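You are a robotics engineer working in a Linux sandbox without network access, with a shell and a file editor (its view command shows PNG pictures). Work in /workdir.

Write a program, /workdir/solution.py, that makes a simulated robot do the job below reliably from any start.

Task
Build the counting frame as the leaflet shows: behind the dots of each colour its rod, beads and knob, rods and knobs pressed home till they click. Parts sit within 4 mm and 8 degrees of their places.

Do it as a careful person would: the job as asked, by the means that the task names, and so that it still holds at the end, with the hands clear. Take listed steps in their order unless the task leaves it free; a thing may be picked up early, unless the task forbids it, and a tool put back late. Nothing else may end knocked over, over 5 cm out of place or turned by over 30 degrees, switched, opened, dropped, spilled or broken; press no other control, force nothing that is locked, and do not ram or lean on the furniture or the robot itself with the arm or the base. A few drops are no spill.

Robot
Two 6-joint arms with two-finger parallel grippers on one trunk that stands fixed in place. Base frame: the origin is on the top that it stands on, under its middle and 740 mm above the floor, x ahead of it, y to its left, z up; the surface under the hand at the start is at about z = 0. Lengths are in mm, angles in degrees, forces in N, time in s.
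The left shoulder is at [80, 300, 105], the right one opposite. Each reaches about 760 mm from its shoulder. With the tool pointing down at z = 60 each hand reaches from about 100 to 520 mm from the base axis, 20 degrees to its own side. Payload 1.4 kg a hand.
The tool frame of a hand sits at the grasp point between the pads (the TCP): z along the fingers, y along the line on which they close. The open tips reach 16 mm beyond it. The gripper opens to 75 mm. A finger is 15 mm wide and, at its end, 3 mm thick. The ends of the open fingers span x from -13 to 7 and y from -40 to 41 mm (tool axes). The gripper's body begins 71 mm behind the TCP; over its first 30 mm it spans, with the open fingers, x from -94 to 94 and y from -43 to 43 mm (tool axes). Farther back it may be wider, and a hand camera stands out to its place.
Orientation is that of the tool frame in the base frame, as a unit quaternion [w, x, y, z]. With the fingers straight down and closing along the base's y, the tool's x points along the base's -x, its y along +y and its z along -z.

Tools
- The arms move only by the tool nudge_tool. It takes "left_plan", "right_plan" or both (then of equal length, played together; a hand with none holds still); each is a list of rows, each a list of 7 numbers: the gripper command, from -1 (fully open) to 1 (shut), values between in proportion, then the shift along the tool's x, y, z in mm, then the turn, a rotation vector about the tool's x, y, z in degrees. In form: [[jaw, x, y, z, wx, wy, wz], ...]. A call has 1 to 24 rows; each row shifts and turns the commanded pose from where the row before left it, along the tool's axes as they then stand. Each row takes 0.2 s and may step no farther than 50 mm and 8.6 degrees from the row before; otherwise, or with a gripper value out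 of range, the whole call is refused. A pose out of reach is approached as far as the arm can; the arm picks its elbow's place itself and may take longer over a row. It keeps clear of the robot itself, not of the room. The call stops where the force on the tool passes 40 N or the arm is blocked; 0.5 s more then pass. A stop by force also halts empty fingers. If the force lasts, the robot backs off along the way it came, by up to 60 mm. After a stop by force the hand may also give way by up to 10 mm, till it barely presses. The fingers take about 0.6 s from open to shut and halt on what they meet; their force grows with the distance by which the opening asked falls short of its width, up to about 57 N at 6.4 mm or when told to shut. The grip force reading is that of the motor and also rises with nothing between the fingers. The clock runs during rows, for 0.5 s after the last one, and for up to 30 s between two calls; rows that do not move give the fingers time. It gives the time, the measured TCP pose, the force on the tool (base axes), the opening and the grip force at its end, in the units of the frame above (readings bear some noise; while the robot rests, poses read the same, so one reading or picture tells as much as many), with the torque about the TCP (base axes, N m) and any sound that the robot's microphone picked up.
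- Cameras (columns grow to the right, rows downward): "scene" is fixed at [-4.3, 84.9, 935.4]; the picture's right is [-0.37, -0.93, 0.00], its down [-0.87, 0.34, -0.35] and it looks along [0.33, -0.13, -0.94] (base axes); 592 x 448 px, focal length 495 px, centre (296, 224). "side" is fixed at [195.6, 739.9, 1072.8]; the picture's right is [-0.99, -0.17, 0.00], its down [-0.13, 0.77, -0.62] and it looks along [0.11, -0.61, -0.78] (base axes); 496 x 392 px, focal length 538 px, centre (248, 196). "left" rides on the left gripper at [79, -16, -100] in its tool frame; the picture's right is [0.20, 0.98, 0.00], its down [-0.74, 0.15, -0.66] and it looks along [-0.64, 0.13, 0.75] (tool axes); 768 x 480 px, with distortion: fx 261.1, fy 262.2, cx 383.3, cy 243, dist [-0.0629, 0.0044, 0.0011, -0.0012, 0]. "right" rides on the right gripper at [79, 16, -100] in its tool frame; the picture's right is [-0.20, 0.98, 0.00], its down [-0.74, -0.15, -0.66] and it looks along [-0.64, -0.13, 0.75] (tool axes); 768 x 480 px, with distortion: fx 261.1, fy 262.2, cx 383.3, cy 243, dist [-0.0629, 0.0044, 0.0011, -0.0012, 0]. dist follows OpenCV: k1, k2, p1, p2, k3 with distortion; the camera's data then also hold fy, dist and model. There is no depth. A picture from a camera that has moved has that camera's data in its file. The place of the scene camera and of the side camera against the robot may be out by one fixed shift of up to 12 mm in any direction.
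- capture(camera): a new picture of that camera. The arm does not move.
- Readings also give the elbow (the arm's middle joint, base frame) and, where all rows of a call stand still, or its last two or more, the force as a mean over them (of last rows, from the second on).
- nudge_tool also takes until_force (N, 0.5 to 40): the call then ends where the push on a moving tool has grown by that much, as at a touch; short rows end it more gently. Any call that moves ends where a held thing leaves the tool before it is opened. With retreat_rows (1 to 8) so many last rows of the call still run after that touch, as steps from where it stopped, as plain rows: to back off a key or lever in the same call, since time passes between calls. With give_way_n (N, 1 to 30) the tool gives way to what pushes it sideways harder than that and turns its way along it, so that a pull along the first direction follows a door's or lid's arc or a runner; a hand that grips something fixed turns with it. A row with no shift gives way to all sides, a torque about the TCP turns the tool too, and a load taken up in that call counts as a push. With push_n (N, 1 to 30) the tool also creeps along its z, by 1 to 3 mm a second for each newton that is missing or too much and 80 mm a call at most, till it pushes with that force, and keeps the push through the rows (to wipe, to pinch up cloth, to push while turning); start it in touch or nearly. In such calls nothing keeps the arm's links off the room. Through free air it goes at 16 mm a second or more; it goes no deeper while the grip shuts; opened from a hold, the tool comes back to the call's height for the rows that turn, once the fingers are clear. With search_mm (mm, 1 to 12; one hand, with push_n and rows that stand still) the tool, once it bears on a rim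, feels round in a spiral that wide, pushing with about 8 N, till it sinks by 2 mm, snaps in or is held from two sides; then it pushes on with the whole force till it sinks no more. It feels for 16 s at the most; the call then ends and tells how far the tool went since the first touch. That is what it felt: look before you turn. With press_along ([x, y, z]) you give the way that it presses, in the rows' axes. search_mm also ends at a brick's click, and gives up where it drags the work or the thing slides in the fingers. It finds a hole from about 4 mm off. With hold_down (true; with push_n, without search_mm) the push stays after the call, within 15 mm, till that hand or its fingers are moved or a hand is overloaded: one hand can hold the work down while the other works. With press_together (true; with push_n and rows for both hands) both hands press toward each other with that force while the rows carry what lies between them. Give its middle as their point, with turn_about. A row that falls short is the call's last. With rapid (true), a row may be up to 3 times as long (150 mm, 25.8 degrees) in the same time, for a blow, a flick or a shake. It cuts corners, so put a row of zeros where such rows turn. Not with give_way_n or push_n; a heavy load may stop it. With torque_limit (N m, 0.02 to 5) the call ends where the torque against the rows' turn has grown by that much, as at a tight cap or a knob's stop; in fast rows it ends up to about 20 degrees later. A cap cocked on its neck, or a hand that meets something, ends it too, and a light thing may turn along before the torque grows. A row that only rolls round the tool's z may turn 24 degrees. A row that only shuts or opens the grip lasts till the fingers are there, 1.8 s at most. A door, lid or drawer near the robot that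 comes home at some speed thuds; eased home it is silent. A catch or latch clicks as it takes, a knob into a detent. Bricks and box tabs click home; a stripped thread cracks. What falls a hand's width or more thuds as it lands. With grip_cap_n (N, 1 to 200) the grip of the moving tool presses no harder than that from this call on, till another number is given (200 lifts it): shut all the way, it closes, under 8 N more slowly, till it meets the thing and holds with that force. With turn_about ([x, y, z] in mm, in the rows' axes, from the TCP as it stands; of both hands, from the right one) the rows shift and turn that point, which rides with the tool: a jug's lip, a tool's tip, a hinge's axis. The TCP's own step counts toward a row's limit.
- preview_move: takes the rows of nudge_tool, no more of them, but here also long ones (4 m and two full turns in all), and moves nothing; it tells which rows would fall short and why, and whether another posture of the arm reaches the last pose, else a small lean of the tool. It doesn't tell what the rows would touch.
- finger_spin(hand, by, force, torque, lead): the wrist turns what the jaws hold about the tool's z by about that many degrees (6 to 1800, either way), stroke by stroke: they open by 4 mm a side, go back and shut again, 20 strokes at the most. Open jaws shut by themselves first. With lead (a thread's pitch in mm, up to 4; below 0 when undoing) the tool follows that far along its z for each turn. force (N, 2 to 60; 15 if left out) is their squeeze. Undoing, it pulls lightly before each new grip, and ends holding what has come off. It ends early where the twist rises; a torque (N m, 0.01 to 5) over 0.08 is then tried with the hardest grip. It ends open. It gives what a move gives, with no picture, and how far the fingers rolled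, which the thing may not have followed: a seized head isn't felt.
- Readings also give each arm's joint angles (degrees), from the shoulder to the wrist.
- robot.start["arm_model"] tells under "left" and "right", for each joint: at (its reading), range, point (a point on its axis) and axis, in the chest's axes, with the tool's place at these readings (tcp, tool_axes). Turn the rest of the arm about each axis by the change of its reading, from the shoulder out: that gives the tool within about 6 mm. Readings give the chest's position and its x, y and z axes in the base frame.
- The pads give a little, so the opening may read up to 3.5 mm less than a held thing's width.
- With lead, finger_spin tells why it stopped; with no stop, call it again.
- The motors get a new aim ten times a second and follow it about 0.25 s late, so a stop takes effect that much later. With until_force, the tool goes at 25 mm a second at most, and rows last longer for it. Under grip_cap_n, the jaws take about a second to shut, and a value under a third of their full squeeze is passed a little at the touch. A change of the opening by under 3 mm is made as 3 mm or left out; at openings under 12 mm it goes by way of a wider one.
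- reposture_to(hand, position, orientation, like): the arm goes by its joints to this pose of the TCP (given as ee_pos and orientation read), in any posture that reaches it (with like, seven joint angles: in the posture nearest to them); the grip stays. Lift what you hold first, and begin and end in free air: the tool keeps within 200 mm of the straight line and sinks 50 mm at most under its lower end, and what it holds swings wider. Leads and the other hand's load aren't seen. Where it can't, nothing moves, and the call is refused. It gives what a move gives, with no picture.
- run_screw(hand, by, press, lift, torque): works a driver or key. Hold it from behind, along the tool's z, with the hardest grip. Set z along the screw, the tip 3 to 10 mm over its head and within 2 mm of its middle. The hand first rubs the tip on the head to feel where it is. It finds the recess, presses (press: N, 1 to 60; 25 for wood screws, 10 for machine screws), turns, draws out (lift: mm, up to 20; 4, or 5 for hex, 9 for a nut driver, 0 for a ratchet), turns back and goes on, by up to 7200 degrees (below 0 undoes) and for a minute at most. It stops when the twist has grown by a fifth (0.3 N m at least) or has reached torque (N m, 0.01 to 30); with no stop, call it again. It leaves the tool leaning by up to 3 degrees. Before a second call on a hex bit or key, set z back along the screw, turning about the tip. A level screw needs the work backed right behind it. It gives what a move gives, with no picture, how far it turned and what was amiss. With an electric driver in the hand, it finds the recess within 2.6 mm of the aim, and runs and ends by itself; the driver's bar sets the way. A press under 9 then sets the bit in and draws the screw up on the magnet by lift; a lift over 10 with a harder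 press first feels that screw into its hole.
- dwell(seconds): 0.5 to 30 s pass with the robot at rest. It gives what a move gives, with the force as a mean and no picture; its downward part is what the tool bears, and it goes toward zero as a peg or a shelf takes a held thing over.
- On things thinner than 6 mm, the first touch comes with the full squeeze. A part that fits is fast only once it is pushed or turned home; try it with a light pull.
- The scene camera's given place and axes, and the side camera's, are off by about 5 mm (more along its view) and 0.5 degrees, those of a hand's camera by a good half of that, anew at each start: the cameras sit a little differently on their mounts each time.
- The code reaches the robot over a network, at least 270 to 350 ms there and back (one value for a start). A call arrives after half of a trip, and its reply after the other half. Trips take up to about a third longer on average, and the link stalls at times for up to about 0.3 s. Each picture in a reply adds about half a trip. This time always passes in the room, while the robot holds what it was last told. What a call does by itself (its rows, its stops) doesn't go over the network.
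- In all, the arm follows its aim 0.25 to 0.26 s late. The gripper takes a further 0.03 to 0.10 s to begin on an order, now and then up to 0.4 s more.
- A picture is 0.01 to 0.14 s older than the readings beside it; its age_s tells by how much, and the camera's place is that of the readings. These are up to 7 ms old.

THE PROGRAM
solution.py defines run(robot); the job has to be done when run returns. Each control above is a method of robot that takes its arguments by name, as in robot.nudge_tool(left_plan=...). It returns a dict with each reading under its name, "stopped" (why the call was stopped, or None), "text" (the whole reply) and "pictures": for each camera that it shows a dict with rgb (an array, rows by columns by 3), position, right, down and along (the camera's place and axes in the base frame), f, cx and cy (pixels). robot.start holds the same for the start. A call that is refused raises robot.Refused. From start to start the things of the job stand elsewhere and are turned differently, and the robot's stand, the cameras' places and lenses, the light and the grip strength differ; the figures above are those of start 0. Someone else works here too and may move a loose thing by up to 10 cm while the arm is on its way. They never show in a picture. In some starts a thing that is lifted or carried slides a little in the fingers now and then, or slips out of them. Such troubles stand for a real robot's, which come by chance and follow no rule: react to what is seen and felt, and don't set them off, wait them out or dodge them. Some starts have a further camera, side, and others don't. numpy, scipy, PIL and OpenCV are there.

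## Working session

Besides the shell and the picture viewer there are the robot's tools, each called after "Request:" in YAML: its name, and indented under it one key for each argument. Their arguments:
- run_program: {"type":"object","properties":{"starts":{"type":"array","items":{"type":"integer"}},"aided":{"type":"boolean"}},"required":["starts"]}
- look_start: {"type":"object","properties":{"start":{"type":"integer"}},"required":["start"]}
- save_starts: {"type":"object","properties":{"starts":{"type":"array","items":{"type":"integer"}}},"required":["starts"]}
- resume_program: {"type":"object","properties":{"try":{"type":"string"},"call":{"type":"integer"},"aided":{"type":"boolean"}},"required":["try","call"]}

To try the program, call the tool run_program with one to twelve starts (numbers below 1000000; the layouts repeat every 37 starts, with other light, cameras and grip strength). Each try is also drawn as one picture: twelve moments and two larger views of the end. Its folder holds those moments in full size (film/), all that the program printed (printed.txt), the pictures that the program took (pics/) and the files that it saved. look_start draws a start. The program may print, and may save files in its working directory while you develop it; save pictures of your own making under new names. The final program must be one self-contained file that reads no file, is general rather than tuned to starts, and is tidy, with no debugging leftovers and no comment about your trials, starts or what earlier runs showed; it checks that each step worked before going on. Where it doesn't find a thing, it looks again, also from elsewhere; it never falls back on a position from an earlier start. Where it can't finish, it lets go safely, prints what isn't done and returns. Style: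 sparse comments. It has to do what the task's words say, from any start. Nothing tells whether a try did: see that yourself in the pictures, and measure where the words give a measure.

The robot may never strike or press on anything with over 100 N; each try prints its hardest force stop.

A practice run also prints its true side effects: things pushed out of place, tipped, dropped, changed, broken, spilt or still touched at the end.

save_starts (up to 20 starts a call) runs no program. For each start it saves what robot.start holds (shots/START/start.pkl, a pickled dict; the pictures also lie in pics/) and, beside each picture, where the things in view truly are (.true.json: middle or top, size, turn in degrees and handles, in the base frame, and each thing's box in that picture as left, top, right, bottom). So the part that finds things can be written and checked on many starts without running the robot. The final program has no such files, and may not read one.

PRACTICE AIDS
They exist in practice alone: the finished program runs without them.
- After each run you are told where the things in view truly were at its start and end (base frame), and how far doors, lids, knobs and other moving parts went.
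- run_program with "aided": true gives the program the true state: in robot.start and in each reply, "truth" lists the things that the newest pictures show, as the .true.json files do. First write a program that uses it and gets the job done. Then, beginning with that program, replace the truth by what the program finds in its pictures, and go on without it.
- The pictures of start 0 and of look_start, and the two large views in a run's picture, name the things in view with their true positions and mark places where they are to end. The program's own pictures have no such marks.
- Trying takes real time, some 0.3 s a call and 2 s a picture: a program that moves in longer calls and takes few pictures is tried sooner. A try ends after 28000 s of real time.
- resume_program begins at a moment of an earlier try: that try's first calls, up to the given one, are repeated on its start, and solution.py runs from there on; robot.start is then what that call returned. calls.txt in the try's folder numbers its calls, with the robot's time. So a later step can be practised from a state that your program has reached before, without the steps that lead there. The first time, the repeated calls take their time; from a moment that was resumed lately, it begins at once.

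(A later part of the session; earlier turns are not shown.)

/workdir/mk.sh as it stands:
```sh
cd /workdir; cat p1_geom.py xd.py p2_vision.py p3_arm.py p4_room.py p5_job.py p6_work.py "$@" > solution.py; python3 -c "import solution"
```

View /workdir/v/a.png

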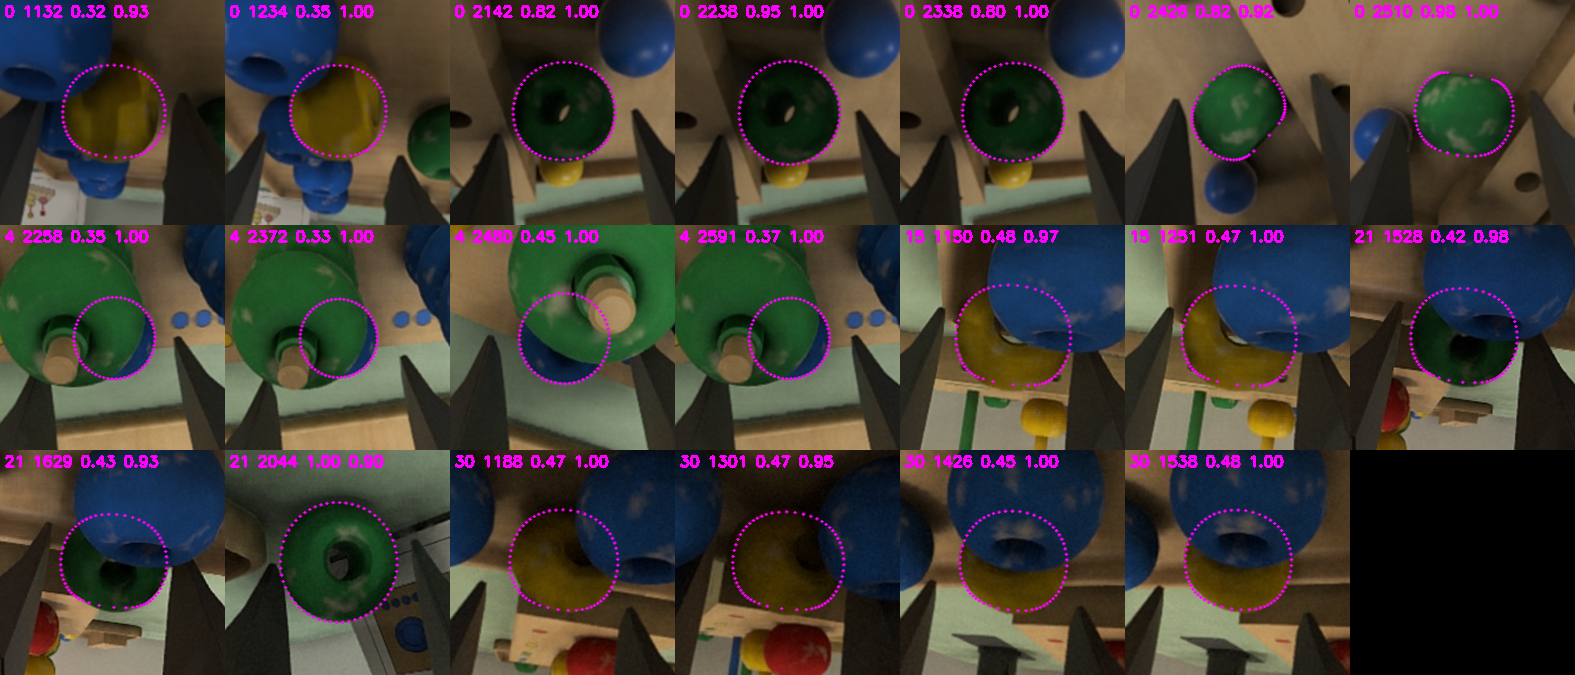

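```bash
cd /workdir && sh mk.sh && wc -l p*.py solution.py && cat p1_geom.py p2_vision.py
```

```text
   166 p1_geom.py
   548 p2_vision.py
   266 p3_arm.py
   144 p4_room.py
   281 p5_job.py
   452 p6_work.py
  1878 solution.py
  3735 total
import collections
import contextlib
import copy
import functools
import itertools

import cv2
import numpy as np
from scipy.ndimage import maximum_filter1d
from scipy.optimize import least_squares
from scipy.sparse.csgraph import dijkstra
from scipy.spatial.distance import cdist
from scipy.spatial.transform import Rotation

inv = np.linalg.inv
norm = np.linalg.norm
UP = np.array([0.0, 0.0, 1.0])
DOWNWARD = np.diag([-1.0, 1.0, -1.0])


# ---------------------------------------------------------------- geometry

def unit(v):
    return v / np.maximum(norm(v, axis=-1, keepdims=True), 1e-9)


def ramp(x, a, b):
    return np.clip((x - a) / (b - a), 0, 1)


def turn(axis, degrees):
    a = np.radians(degrees)
    R = np.zeros(np.shape(a) + (3, 3))
    i, j = (axis + 1) % 3, (axis + 2) % 3
    R[..., axis, axis] = 1
    R[..., i, i] = R[..., j, j] = np.cos(a)
    R[..., j, i] = np.sin(a)
    R[..., i, j] = -np.sin(a)
    return R


def rotation(vector):
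    return Rotation.from_rotvec(vector, degrees=True).as_matrix()


def rotvec(R):
    return Rotation.from_matrix(R).as_rotvec(degrees=True)


def pose(p, R=np.eye(3)):
    p = np.asarray(p, float)
    T = np.zeros(np.broadcast_shapes(p.shape[:-1], R.shape[:-2]) + (4, 4))
    T[..., :3, :3] = R
    T[..., :3, 3] = p
    T[..., 3, 3] = 1
    return T


def twist(T):
    return np.r_[T[:3, 3], rotvec(T[:3, :3])]


def apply(T, P):
    return np.asarray(P, float) @ T[:3, :3].T + T[:3, 3]


def shifted(T, by):
    return pose(T[..., :3, 3] + by, T[..., :3, :3])


def align(a, b):
    """The smallest rotation that takes direction a to direction b."""
    c = np.cross(a, b)
    return rotation(unit(c) * np.degrees(np.arctan2(norm(c), a @ b)))


def angle(a, b):
    return np.degrees(np.arctan2(norm(np.cross(a, b)), a @ b))


def heading(v):
    return np.degrees(np.arctan2(v[..., 1], v[..., 0]))


def box_gap(out):
    """Signed distance to a box, from how far a point lies beyond its faces."""
    return norm(np.maximum(out, 0), axis=-1) + np.minimum(out.max(-1), 0)


def attitude(yaw, tilt):
    """Tool axes with level jaws, the fingers tilted from straight down toward the yaw."""
    return turn(2, yaw) @ turn(1, -np.asarray(tilt, float)) @ DOWNWARD


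class Kinematics:
    """Closed-form model of one arm. Joints: heading, shoulder, elbow, wrist pitch, wrist lean, roll."""
    LOW = np.array([-145.0, -88, 37, -88, -88, -118])
    HIGH = np.array([145.0, 118, 175, 88, 88, 118])

    def __init__(self, model, chest):
        T, points = np.eye(4), []
        for at, to, p, axis in zip(model["at"], (0, 0, 0, 90, 90, 90, 0), model["point"], model["axis"]):
            points.append(apply(T, p) + chest)
            R = rotation(unit(np.array(axis, float)) * (to - at))
            T = T @ pose(p - R @ p, R)
        foot, shoulder, _, elbow, wrist, lean, roll = points
        self.shoulder = shoulder - [foot[0], shoulder[1], 0]
        self.foot = foot * [1, 1, 0]
        centre = np.array([roll[0], foot[1], lean[2]])
        self.links = np.array([elbow - shoulder, wrist - elbow, centre - wrist]) * [1, 0, 1]
        self.centre = DOWNWARD @ (centre - apply(T, model["tcp"]) - chest) * [1, 0, 1]

    def chain(self, q):
        """Tool pose, the places of shoulder, elbow, wrist and wrist centre, and the wrist's axes."""
        q = np.asarray(q, float)
        Z = turn(2, q[..., 0])
        points = [self.foot + Z @ self.shoulder]
        for link, pitch in zip(self.links, np.moveaxis(np.cumsum(q[..., 1:4], -1) - [0, 90, 180], -1, 0)):
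            wrist = Z @ turn(1, pitch)
            points.append(points[-1] + wrist @ link)
        R = wrist @ turn(0, q[..., 4]) @ turn(2, q[..., 5]) @ DOWNWARD
        return pose(points[-1] - R @ self.centre, R), np.stack(points, -2), wrist

    def forward(self, q):
        return self.chain(q)[0]

    def inverse(self, T):
        """Joints for a tool pose; nan where the arm is too short."""
        R = T[..., :3, :3]
        centre = T[..., :3, 3] + R @ self.centre - self.foot
        yaw = heading(centre)
        back = turn(2, -yaw)
        M = back @ R @ DOWNWARD
        pitch = np.degrees(np.arctan2(M[..., 0, 2], M[..., 2, 2]))
        lean = np.degrees(np.arcsin(np.clip(-M[..., 1, 2], -1, 1)))
        roll = np.degrees(np.arctan2(M[..., 1, 0], M[..., 1, 1]))
        w = (back @ centre[..., None])[..., 0] - turn(1, pitch) @ self.links[2] - self.shoulder
        a, b = norm(self.links[:2], axis=1)
        d = np.hypot(w[..., 0], w[..., 2])
        with np.errstate(invalid="ignore", divide="ignore"):
            upper = np.arctan2(w[..., 0], w[..., 2]) - np.arccos((a * a + d * d - b * b) / (2 * a * d))
            fore = upper + np.arccos((d * d - a * a - b * b) / (2 * a * b))
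        rest = np.degrees(np.arctan2(self.links[:2, 0], self.links[:2, 2]))
        q2, q23 = np.degrees(upper) - rest[0], np.degrees(fore) - rest[1] + 90
        return np.stack([yaw, q2, q23 - q2, pitch + 180 - q23, lean, roll], -1)

    def room(self, q):
        """Degrees to the nearest joint limit, or to where the wrist would pass over the arm's foot."""
        ahead = self.chain(q * [0, 1, 1, 1, 1, 1])[1][..., 3:, 0] - self.foot[0]
        return np.nan_to_num(np.concatenate([q - self.LOW, self.HIGH - q, (ahead - 45) / 3], -1), nan=-99).min(-1)

    def loads(self, q):
        """Gravity's torque on each joint (N m)."""
        T, P, wrist = self.chain(q)
        middles = np.concatenate([(P[..., :3, :] + P[..., 1:, :]) / 2, (T @ [-42, 0, -120, 1])[..., None, :3]], -2)
        weights = np.array([1.5, 1.0, 0.45, 0.9])[:, None] * UP * -0.0098
        out = np.zeros(np.shape(q))
        for j in range(4):
            moment = np.cross(middles[..., j:, :] - P[..., j, None, :], weights[j:]).sum(-2)
            out[..., j + 1] = (moment * wrist[..., int(j < 3)]).sum(-1)
        return out

    def jacobian(self, q, point):
        """Millimetres per degree of each joint, of a point given in the tool's frame."""
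        q = q[..., None, :]
        return (self.forward(q + 0.01 * np.eye(6)) - self.forward(q))[..., :3, :] @ np.r_[point, 1] * 100


# ---------------------------------------------------------------- the parts (mm)

COLOURS = ("red", "yellow", "green", "blue")
BASE_HALF, BASE_TOP = np.array([145.0, 55.0]), 36.0
HOLE_RADIUS, HOLE_DEPTH = 6.3, 17.7
DOT_RADIUS, DOT_STEP, DOT_ROW = 4.7, 13.2, -37.0
ROD_RADIUS, PEG_RADIUS, PEG_LENGTH = 6.0, 4.0, 11.0
BEAD_RADIUS, BEAD_CORE, BEAD_HEIGHT = 22.5, 10.0, 34.0
KNOB_RADIUS = 14.6
TRAY_HALF, TRAY_FLOOR, TRAY_TOP, TRAY_WALL = np.array([154.0, 100.0]), 5.0, 22.0, 6.0
RACK_FLOOR, RACK_TOP = 9.0, 35.0


def socket(colour):
    return np.array([70.0 * COLOURS.index(colour) - 105, 7, BASE_TOP])


def beads_for(colour):
    return COLOURS.index(colour) + 1


def rod_length(colour):
    return 22 + BEAD_HEIGHT * beads_for(colour) + PEG_LENGTH


def dots(colour):
    n = beads_for(colour)
    return np.array([[socket(colour)[0] + (i - (n - 1) / 2) * DOT_STEP, DOT_ROW, BASE_TOP] for i in range(n)])


def lattice(*axes):
    """All combinations of values; each axis is given as (reach, step)."""
    values = [np.arange(-round(reach / step), round(reach / step) + 1) * step for reach, step in axes]
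    return np.array(list(itertools.product(*values)), float)


def spokes(n):
    a = np.arange(n) * 2 * np.pi / n
    return np.stack([np.cos(a), np.sin(a), 0 * a], 1)


# An outline is a list of (kind of pixel inside, points, outward normals), as seen from an eye.

def disc_outline(kind, centre, radius, n):
    return [(kind, centre + radius * spokes(n), spokes(n))]


def round_outline(kind, eye, radius, half_height, core=0.0, power=2.0, n=60):
    """A turned body whose profile is a superellipse of this power, set out from the axis by core."""
    across, dual = spokes(n) @ align(UP, unit(-eye)).T, power / (power - 1)
    axes, distance = np.array([radius - core, half_height]), max(norm(eye), 2 * radius)
    lean = np.full((n, 1), radius / distance)
    for _ in range(3):
        N = across * np.sqrt(1 - lean ** 2) + unit(eye) * lean
        u = np.c_[norm(N[:, :2], axis=1), abs(N[:, 2])] * axes
        u = (u / norm(u, dual, axis=1, keepdims=True)) ** (dual - 1) * axes
        P = (core + u[:, :1]) * unit(N * [1, 1, 0]) + u[:, 1:] * np.sign(N[:, 2:]) * UP
        lean = (P * N).sum(1, keepdims=True) / distance
    return [(kind, P, N)]


def bead_outline(colour, eye):
    return round_outline(colour, eye, BEAD_RADIUS, BEAD_HEIGHT / 2, BEAD_CORE)


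def knob_outline(colour, eye):
    """Its glossy rim mirrors the ground, so a knob looks smaller than it is, the more so the darker its colour."""
    return round_outline(colour, eye, *[KNOB_RADIUS - (1.2 if colour == "blue" else 0.6)] * 2, power=2.5, n=48)


def held_outline(part, width, eye):
    """A bead or knob between the fingers. The side toward the palm lies in deep shade, and a bead is squashed."""
    if part.kind == "knob":
        (_, P, N), = round_outline(part.colour, eye, KNOB_RADIUS, KNOB_RADIUS + 0.8, power=2.5, n=72)
    else:
        (_, P, N), = part.outline(eye)
        P = P * [1, min((width + 2) / (2 * BEAD_RADIUS), 1), 1]
    shade = N[:, 0] > 0.3
    return [(part.colour, P[~shade], N[~shade]), ("dark", P[shade], N[shade])]


def tube_outline(kind, eye, foot, radius, low, high, ends, step=2.5):
    flat = (eye - foot) * [1, 1, 0]
    toward, s = unit(flat), min(radius / max(norm(flat), 1e-6), 1.0)
    heights = np.arange(low + 1.5, high - 1, step)[:, None] * UP
    out = []
    for side in (-1, 1):
        N = toward * s + side * np.sqrt(1 - s * s) * np.cross(UP, toward)
        out.append((kind, foot + radius * N + heights, np.tile(N, (len(heights), 1))))
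    for z, way in ends:
        ring = spokes(12) @ turn(2, heading(toward)).T
        N = ring[(ring @ toward) * (1 if (eye[2] - foot[2] - z) * way < 0 else -1) > 0.4]
        out.append((kind, foot + z * UP + radius * N, N))
    return out


def peg_outline(colour, eye, top=np.zeros(3)):
    neck = top - PEG_LENGTH * UP
    arc = spokes(16)[np.arange(-3, 4)] @ turn(2, heading(eye - top)).T
    above = eye[2] > neck[2]
    rim = (colour, neck + PEG_RADIUS * arc, UP - arc) if above else (colour, neck + ROD_RADIUS * arc, UP + 0 * arc)
    return tube_outline("wood", eye, top, PEG_RADIUS, -PEG_LENGTH, -1, [(-1, 1)], 1.5) + [rim, rim]


def rod_outline(colour, eye, foot=np.zeros(3), low=0.0, high=None):
    """A rod with its foot at this place, of whose shaft only the stretch from low to high shows."""
    length = rod_length(colour)
    return (tube_outline(colour, eye, foot, ROD_RADIUS, low, high or length - PEG_LENGTH, [(low, -1)] * 2)
            + peg_outline(colour, eye, foot + length * UP))


def box_outline(eye, half, top, corner):
    out = []
    for axis, side in itertools.product((0, 1), (-1, 1)):
        along = np.arange(corner - half[1 - axis], half[1 - axis] - corner + 1, 4.0)
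        P = np.zeros((len(along), 3))
        P[:, 1 - axis], P[:, axis] = along, side * half[axis]
        P[:, 2] = 0 if eye[axis] * side > half[axis] else top
        out.append(("wood", P, np.tile(side * np.eye(3)[axis], (len(P), 1))))
    return out


def tray_outline(eye):
    return box_outline(eye, TRAY_HALF, TRAY_TOP, 16)


def board_outline(eye, fitted=()):
    out = box_outline(eye, BASE_HALF, BASE_TOP, 5)
    for colour in COLOURS:
        if all(part.colour != colour for part in fitted):
            out += disc_outline("hole", socket(colour), HOLE_RADIUS, 16)
        for dot in dots(colour):
            out += disc_outline(colour, dot, DOT_RADIUS, 8)
    return out


# A finger, level by level: z, the x of its slanting back, its inner and its outer y from the pad.
FINGER = np.array([[14, -6, 0.6, 2.5], [0, -17, 0.2, 4.9], [-13.7, -27, 0.7, 7.3], [-43, -58, 3, 19.8],
                   [-55, -80, 3.5, 24.6], [-68, -94, 3.5, 24.6]])
FINGER_FRONT = 7.0


def finger_at(z):
    return [np.interp(-z, -FINGER[:, 0], FINGER[:, i]) for i in (1, 2, 3)]


def finger_outline(width, eye):
    out = []
    z = np.arange(11.0, -44, -2)
    back, inner, outer = finger_at(z)
    for side in (-1, 1):
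        way = np.tile([0.0, side, 0], (len(z), 1))
        out.append(("dark", np.c_[0 * z + FINGER_FRONT, side * (width / 2 + outer), z], way))
        out.append(("dark", np.c_[back, side * (width / 2 + inner), z][z > -30], -way[z > -30]))
        out.append(("dark", np.tile([FINGER_FRONT, side * (width / 2 + 1.4), 13.7], (4, 1)), np.tile(UP, (4, 1))))
    return out


def hand_hulls(width):
    hulls = [np.array(list(itertools.product((-94, 7), (-62, 62), (-62, -99))), float)]
    for side, i in itertools.product((-1, 1), range(len(FINGER) - 1)):
        hulls.append(np.array([[x, side * (width / 2 + y), z] for z, back, inner, outer in FINGER[i:i + 2]
                               for x in (back, FINGER_FRONT) for y in (inner, outer)]))
    return hulls


def string(a, b, radius, step):
    """Balls (x, y, z, radius) in a row from a to b."""
    a, b = np.asarray(a, float), np.asarray(b, float)
    P = np.linspace(a, b, 2 + int(norm(b - a) / step))
    return np.c_[P, np.full(len(P), radius)]


def moved(T, balls):
    return np.c_[apply(T, balls[:, :3]), balls[:, 3]]


@functools.lru_cache(None)
def hand_balls(width, camera):
    balls, camera = [], np.array(camera)
    for side, z in itertools.product((-1, 1), np.arange(13.0, -66, -8.5)):
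        back, inner, outer = finger_at(z)
        r, y = (outer - inner) / 2, side * (width + inner + outer) / 2
        balls.append(string([back + r, y, z], [FINGER_FRONT - r, y, z], r, 9 + r))
    for y, z in itertools.product(np.linspace(-37, 37, 6), (-72, -90)):
        balls.append(string([-86, y, z], [-1, y, z], 10, 16))
    return np.vstack(balls + [string([-45, 0, -110], [-45, 0, -200], 33, 25),
                              string([-10, 0, -135], camera + [10, 0, -14], 12, 16), [[*camera + [10, 0, -12], 25]]])


class Part:
    """A rod, bead or knob. T is the pose of a rod's foot, or of the middle of a bead or knob."""
    RADIUS = {"rod": ROD_RADIUS, "bead": BEAD_RADIUS, "knob": KNOB_RADIUS}
    BELOW = {"rod": 0.0, "bead": BEAD_HEIGHT / 2, "knob": KNOB_RADIUS}

    def __init__(self, kind, colour, T=np.eye(4)):
        self.kind, self.colour, self.T = kind, colour, T
        self.name, self.radius, self.below = colour + " " + kind, self.RADIUS[kind], self.BELOW[kind]
        # The way that the bore of a bead runs, if it has tipped over.
        self.tipped = None

    @property
    def place(self):
        return self.T[:3, 3]

    @property
    def tip(self):
        return apply(self.T, -self.below * UP)

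    def at(self, T):
        return Part(self.kind, self.colour, T)

    def outline(self, eye):
        return {"rod": rod_outline, "bead": bead_outline, "knob": knob_outline}[self.kind](self.colour, eye)

    def balls(self):
< truncated lines 394-453 >
...}
        self.clear = np.ones(self.shape, np.float32)

    def pixel(self, P):
        z = np.maximum(P[..., 2], 1e-3)
        x, y = P[..., 0] / z, P[..., 1] / z
        k1, k2, p1, p2, _ = self.dist
        r2 = np.minimum(x * x + y * y, 9)
        gain = 1 + k1 * r2 + k2 * r2 * r2
        u = x * gain + 2 * p1 * x * y + p2 * (r2 + 2 * x * x)
        v = y * gain + p1 * (r2 + 2 * y * y) + 2 * p2 * x * y
        return np.clip(np.stack([u, v], -1) * self.focal + self.middle, -3000, 3000)

    def project(self, points):
        return self.pixel(apply(inv(self.T), points))

    @staticmethod
    def sample(image, uv):
        uv = np.asarray(uv, np.float32)
        flat = uv.reshape(-1, uv.shape[-2], 2)
        return cv2.remap(image, flat, None, cv2.INTER_LINEAR).reshape(uv.shape[:-1] + image.shape[2:])

    def ground(self, image, z):
        """The image as a map of the table, for things at this height."""
        return self.sample(image, self.project(GROUND + z * UP))

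    def hide(self, hulls, margin=2):
        """Leave out the pixels that these convex things (points in the base frame) cover."""
        mask = np.ones(self.shape, np.uint8)
        for P in hulls:
            P = apply(inv(self.T), P)
            P = P[P[:, 2] > 5]
            if len(P) > 2:
                cv2.fillConvexPoly(mask, cv2.convexHull(np.rint(self.pixel(P)).astype(np.int32)), 0)
        view = copy.copy(self)
        view.clear = self.clear * cv2.erode(mask, np.ones((2 * margin + 1,) * 2))
        return view

    def whole(self):
        view = copy.copy(self)
        view.clear = np.ones_like(self.clear)
        return view

    def without(self, parts):
        return self.hide([part.hull(self.T[:3, 3]) for part in parts])

    def painted(self, part):
        """The share of the part's colour where it ought to show, or 0 if little of that is in view."""
        outside = self.whole().hide([part.hull(self.T[:3, 3])], 0).clear
        inside = cv2.erode(1 - outside, np.ones((3, 3))) > 0
        shown = inside & (self.clear > 0)
        return (self.maps[part.colour][shown] > 0.4).mean() if shown.sum() > max(0.25 * inside.sum(), 20) else 0

    def bores(self, bead):
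        """For each of the BORES, how clearly a dark mouth shows at its nearer end, and how it suits the bead's outline."""
        toward = unit(self.T[:3, 3] - bead.place)
        ends = BORES * np.sign(BORES @ toward)[:, None]
        across = unit(np.cross(ends, [0.6, 0.8, 0.1]))
        rings = spokes(10) @ np.stack([across, np.cross(ends, across), ends], 1)
        uv = np.stack([self.project(bead.place + 16 * ends[:, None] + radius * rings) for radius in (2, 5, 11)])
        values = self.sample(self.rgb.max(2), uv)
        inner, outer = values[:2].mean((0, 2)), np.percentile(values[2], 30, axis=1)
        shown = self.sample(self.clear, uv).min((0, 2)) * ramp(ends @ toward, 0.2, 0.5)
        unlike = np.min([norm(np.cross(BORES - way * bead.T[:3, 2], toward), axis=1) for way in (1, -1)], 0)
        return shown * np.maximum(outer - inner, 0) / (np.median(values[2]) + 10), 0.25 * np.exp(-(unlike / 0.35) ** 2)

    def edges(self, kind, P, N, reach):
        """How far outward the true edge lies from each outline point, and how a shift of the point moves it."""
        uv = self.pixel(P)
        along = unit(self.pixel(P + 0.1 * unit(np.cross(N, P))) - uv)
        out = along[:, ::-1] * [1, -1]
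        slope = np.stack([((self.pixel(P + 0.01 * e) - uv) * out).sum(1) * 100 for e in np.eye(3)], 1)
        flip = np.sign((slope * N).sum(1))[:, None]
        out, slope = out * flip, slope * flip
        steps, k = np.arange(-reach - 2.5, reach + 2.6, 0.5), 5
        inside = self.sample(self.maps[kind], uv[:, None] + steps[:, None] * out[:, None])
        total = np.cumsum(np.pad(inside, ((0, 0), (1, 0))), 1)
        i = np.arange(k, len(steps) - k)
        contrast = (total[:, i] - total[:, i - k] - total[:, i + k + 1] + total[:, i + 1]) / k
        best = np.argmax(contrast - 0.15 * abs(steps[i]) / reach, 1)
        offset, near = steps[i][best], np.arange(-2.5, 2.6, 0.5)
        for _ in range(2):
            spots = uv[:, None] + (offset[:, None] + near)[..., None] * out[:, None]
            colours = self.sample(self.rgb, spots) ** 2 / 128
            a, b = colours[:, :2].mean(1), colours[:, -2:].mean(1)
            noise = 9 * np.eye(3) + 0.02 * (a[:, :, None] * a[:, None] + b[:, :, None] * b[:, None])
            probe = np.linalg.solve(noise, (a - b)[..., None])[..., 0]
            mix = ((colours - b[:, None]) * probe[:, None]).sum(2) / np.maximum(((a - b) * probe).sum(1), 1e-3)[:, None]
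            offset = offset + np.clip((np.clip(mix[:, 1:-1], -0.1, 1.1).mean(1) - 0.5) * 4.5, -1.5, 1.5)
        seen = (self.sample(self.clear, uv[:, None] + near[:, None] * out[:, None]).min(1) > 0.99) & (P[:, 2] > 20)
        found = seen & (contrast.max(1) > 0.35) & (self.sample(self.clear, spots).min(1) > 0.99)
        return offset, slope, seen, found

    def fit(self, outline, T, spread, start=None, reaches=(6, 4, 2, 2), swell=0.02):
        """Lay outline(eye) on the picture's edges, beginning at the pose start, if one is given.

        spread is the doubt in the pose T (mm, degrees), swell that in how fat the thing looks (pixels)."""
        prior = np.diag(np.r_[spread, swell] ** -2.0)
        X0, X = inv(self.T) @ T, inv(self.T) @ (T if start is None else start)
        for reach in reaches:
            parts, rows = {}, []
            for kind, P, N in outline(inv(X)[:3, 3]):
                parts.setdefault(kind, []).append(np.c_[P, N])
            for kind, pieces in parts.items():
                P, N = np.hsplit(np.vstack(pieces), 2)
                if len(P):
                    offset, slope, seen, found = self.edges(kind, apply(X, P), N @ X[:3, :3].T, reach)
                    slope = slope @ X[:3, :3]
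                    rows.append(np.c_[slope, np.radians(np.cross(P, slope)), np.ones(len(P)), offset, seen, found])
            rows = np.vstack(rows)
            J, (offset, seen, found) = rows[:, :7], rows[:, 7:].T
            drift, x = np.r_[twist(inv(X0) @ X), 0], np.zeros(7)
            for k in range(8):
                weight = found / (1 + ((offset - J @ x) / max(0.8, reach * 0.85 ** k)) ** 2) ** 2
                information = J.T @ (J * weight[:, None])
                x = np.linalg.solve(information + prior, J.T @ (weight * offset) - prior @ drift)
            X = X @ pose(x[:3], rotation(x[3:6]))
        self.swell = x[6], np.sqrt(np.average((offset - J @ x) ** 2, weights=weight + 1e-9))  #DBG
        return Fit(X, self.T @ X, information[:6, :6], seen, found * (abs(offset - J @ x) < 1.3))

    def match(self, outline, poses, gap):
        """How well the outline matches at each of many poses near one another; gap is in pixels."""
        score, poses = np.zeros(len(poses)), inv(self.T) @ poses
        for kind, P, N in outline(inv(poses[len(poses) // 2])[:3, 3]):
            if len(P):
                if kind not in self.soft:
                    self.soft[kind] = cv2.GaussianBlur(self.maps[kind], (0, 0), 1.5)
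                uv, beyond = (self.pixel(Q @ poses[:, :3, :3].transpose(0, 2, 1) + poses[:, None, :3, 3])
                              for Q in (P, P + 0.1 * N))
                a, b = (uv + d * unit(beyond - uv) for d in (-gap, gap))
                step = np.tanh(self.sample(self.soft[kind], a) - self.sample(self.soft[kind], b))
                score += (step * self.sample(self.clear, a) * self.sample(self.clear, b)).sum(1)
        return score

    def best_of(self, outline, poses, gap=3.5):
        return poses[np.argmax(self.match(outline, poses, gap))]

    def swung(self, T, reach, step, roll=0):
        """The poses that T would have if the camera were turned by up to so many degrees."""
        swings = pose([0, 0, 0], rotation(lattice((reach, step), (reach, step), (roll, 3))))
        return self.T @ swings @ inv(self.T) @ T

    def search(self, outline, T, spread, guesses, tries):
        """The best of the fits that begin at the best few guesses, each well apart from the others."""
        score, fits = self.match(outline, guesses, 3.5), []
        spots = self.project(guesses[:, :3, 3])
        while len(fits) < tries and not any(fit.share > 0.9 for fit in fits):
            best = score.argmax()
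            fits.append(self.fit(outline, T, spread, guesses[best], (8, 5, 3, 2, 2), 0.3))
            score[norm(spots - spots[best], axis=1) < 10] = -np.inf
        return max(fits, key=lambda fit: fit.found * fit.share)


def flat(x, y, yaw):
    return pose(np.stack([x, y, 0 * np.asarray(x)], -1), turn(2, yaw))


def on_table(T):
    return flat(T[0, 3], T[1, 3], heading(T[:3, 0]))


def around(T, reach, step, swing=(0, 1)):
    """Poses on the level round T, and turned by up to the swing."""
    return T @ flat(*lattice((reach, step), (reach, step), swing).T)


def peaks(score, least, most):
    """Cells of the highest local peaks of a map."""
    cells = np.argwhere((score >= cv2.dilate(score, np.ones((9, 9)))) & (score > least))
    return [tuple(cell) for cell in sorted(cells, key=lambda cell: -score[tuple(cell)])[:most]]


def blur(image, mm):
    return cv2.GaussianBlur(image, (0, 0), mm / CELL)


def sight_racked(view, rod, lean=3.0):
    """Fit a rod that stands in the rack, where it can lean a little."""
    sunk = RACK_TOP - RACK_FLOOR
    T, G = rod.T @ pose(sunk * UP), lattice((10, 2), (10, 2), (lean, 3), (lean, 3))
    guesses = T @ pose(G[:, :3] * [1, 1, 0], turn(0, G[:, 2]) @ turn(1, G[:, 3]))
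    outline = functools.partial(rod_outline, rod.colour, foot=-sunk * UP, low=sunk)
    fit = view.fit(outline, T, [8, 8, 1, lean, lean, 0.01], view.best_of(outline, guesses), swell=1)
    fit.T = fit.T @ pose(-sunk * UP)
    return fit


def sight_loose(view, part, reach, tipped):
    """Fit a loose part within reach of its place. tipped: a bead may lie on its side."""
    if part.kind == "rod":
        return sight_racked(view, part, 1.4)
    start = view.best_of(part.outline, around(part.T, reach, 2))
    fit = view.fit(part.outline, part.T, [8, 8, 2, 0.3, 0.3, 0.01], start, (5, 3, 2), 0.15 if part.kind == "bead" else 0.5)
    if tipped and part.kind == "bead" and 0.35 < fit.share < 0.8:
        for R in turn(2, [0, 60, 120]) @ turn(1, 80):
            T = pose(part.place + 2 * UP, R)
            lying = view.fit(part.outline, T, [4, 4, 4, 30, 30, 0.01], pose(fit.T[:3, 3], R), (6, 5, 3, 2), 0.15)
            if lying.share > max(fit.share + 0.1, 0.8):
                return lying
    return fit


def spot_parts(view, board, begun):
    """Loose parts in a picture: a rating of each sighting, the part, and the signs of a bead's bore.

    Once the work has begun, a bead may have fallen, and lie on its side or on the board."""
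    found = []
    floors = [("rod", RACK_FLOOR), ("bead", TRAY_FLOOR), ("knob", TRAY_FLOOR)] + [("bead", BASE_TOP)] * begun
    for (kind, floor), colour in itertools.product(floors, COLOURS):
        part = Part(kind, colour)
        rest = floor + part.below
        heights = np.arange(RACK_TOP + 5, rod_length(colour) - 5, 9) if kind == "rod" else [rest]
        painted = np.mean([view.ground(view.maps[colour] * view.clear, z) for z in heights], 0)
        for cell in peaks(blur(painted, 0.6 * part.radius) - blur(painted, 1.5 * part.radius), 0.15, 7):
            T = pose(GROUND[cell] + rest * UP)
            sight, on_board = view.T[:3, 3] - T[:3, 3], apply(inv(board), T[:3, 3])[:2]
            threaded = min(norm(on_board - socket(c)[:2]) for c in COLOURS) < 20
            if sight[2] > 0.4 * norm(sight) and (abs(on_board) < BASE_HALF).all() == (floor == BASE_TOP) and not threaded:
                fit = sight_loose(view, part.at(T), 6, begun)
                if fit.shown > 0.55 and fit.share > 0.66 and abs(fit.T[2, 3] - rest) < 9:
                    mouths, shapes = view.bores(part.at(fit.T)) if kind == "bead" else np.zeros((2, len(BORES)))
                    rating = fit.share * fit.shown - norm(sight) / 4000 + 0.3 * mouths.max()
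                    found.append((rating, part.at(pose([*fit.T[:2, 3], rest])), mouths + shapes))
    return found


def spot_board(view, fitted=(), headings=np.arange(0, 360, 2.0)):
    """Search a picture for the board. Returns the best fit, or None."""
    maps = {kind: blur(view.ground(view.maps[kind], BASE_TOP), 2) for kind in COLOURS + ("wood", "hole")}
    corners = lattice((140, 35), (50, 25), (0, 1))
    rim = corners[(abs(corners[:, :2]) == [140, 50]).any(1)]
    marks = [("wood", rim * [0.97, 0.92, 0], 2.0), ("wood", rim * [1.1, 1.28, 0], -2.0),
             ("hole", np.array([socket(colour) for colour in COLOURS]), 1.0)]
    marks += [(colour, dots(colour), 0.2 * beads_for(colour)) for colour in COLOURS]
    for part in fitted:
        if part.kind == "bead":
            maps[part] = blur(view.ground(view.maps[part.colour], part.place[2]), 12)
            marks.append((part, part.place[None], 2 / beads_for(part.colour)))
    cells = np.argwhere(blur(maps["wood"], 25 if fitted else 12) > 0.3)
    best, yaws = np.zeros(GROUND.shape[:2], np.float32), np.zeros(GROUND.shape[:2])
    padded = {kind: np.pad(image, 70) for kind, image in maps.items()}
    for yaw in headings:
        score = 0
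        for kind, P, weight in marks:
            offsets = np.rint(P @ turn(2, yaw).T / CELL).astype(int)[:, :2] + 70
            stride = [padded[kind].shape[1], 1]
            score = score + weight * padded[kind].take((offsets @ stride)[:, None] + cells @ stride).mean(0)
        better = tuple(cells[score > best[tuple(cells.T)]].T)
        yaws[better] = yaw
        np.maximum.at(best, tuple(cells.T), score)
    guesses = [flat(*GROUND[cell][:2], yaws[cell]) for cell in peaks(best, 1.5, 4)]
    outline = functools.partial(board_outline, fitted=fitted)
    fits = [view.without([part.at(T @ part.T) for part in fitted]).fit(outline, T, [8, 8, 4, 1, 1, 3]) for T in guesses]
    spot_board.fits = fits  #DBG
    return max([fit for fit in fits if fit.found > 110 and fit.share > 0.58], key=lambda fit: fit.found, default=None)


def spot_wall(view, board):
    """The y of the wall on the right, where the table's colour ends."""
    chroma, clear = view.ground(view.chroma, 0), view.ground(view.clear, 0) > 0.99
    near = clear & (norm(GROUND - board[:3, 3], axis=2) < 220) & (view.ground(view.maps["wood"], 0) < 0.1)
    table = np.median(chroma[near], 0)
    bare = clear & (abs(blur(chroma, 3) - table) < [0.06, 0.15]).all(2)
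    end = GROUND[0, np.argmax(cv2.erode(bare.astype(np.uint8), np.ones((7, 1))).sum(0) > 15), 1]
    return min(end, board[1, 3] - 200)


def spot_tray(views, near):
    T = flat(near[0], near[1], 0)
    fits = [view.search(tray_outline, T, [50, 50, 0.1, 0.1, 0.1, 20], around(T, 55, 5, (24, 2)), 3) for view in views]
    return max([fit for fit in fits if fit.found > 70 and fit.share > 0.6], key=lambda fit: fit.found, default=None)
```

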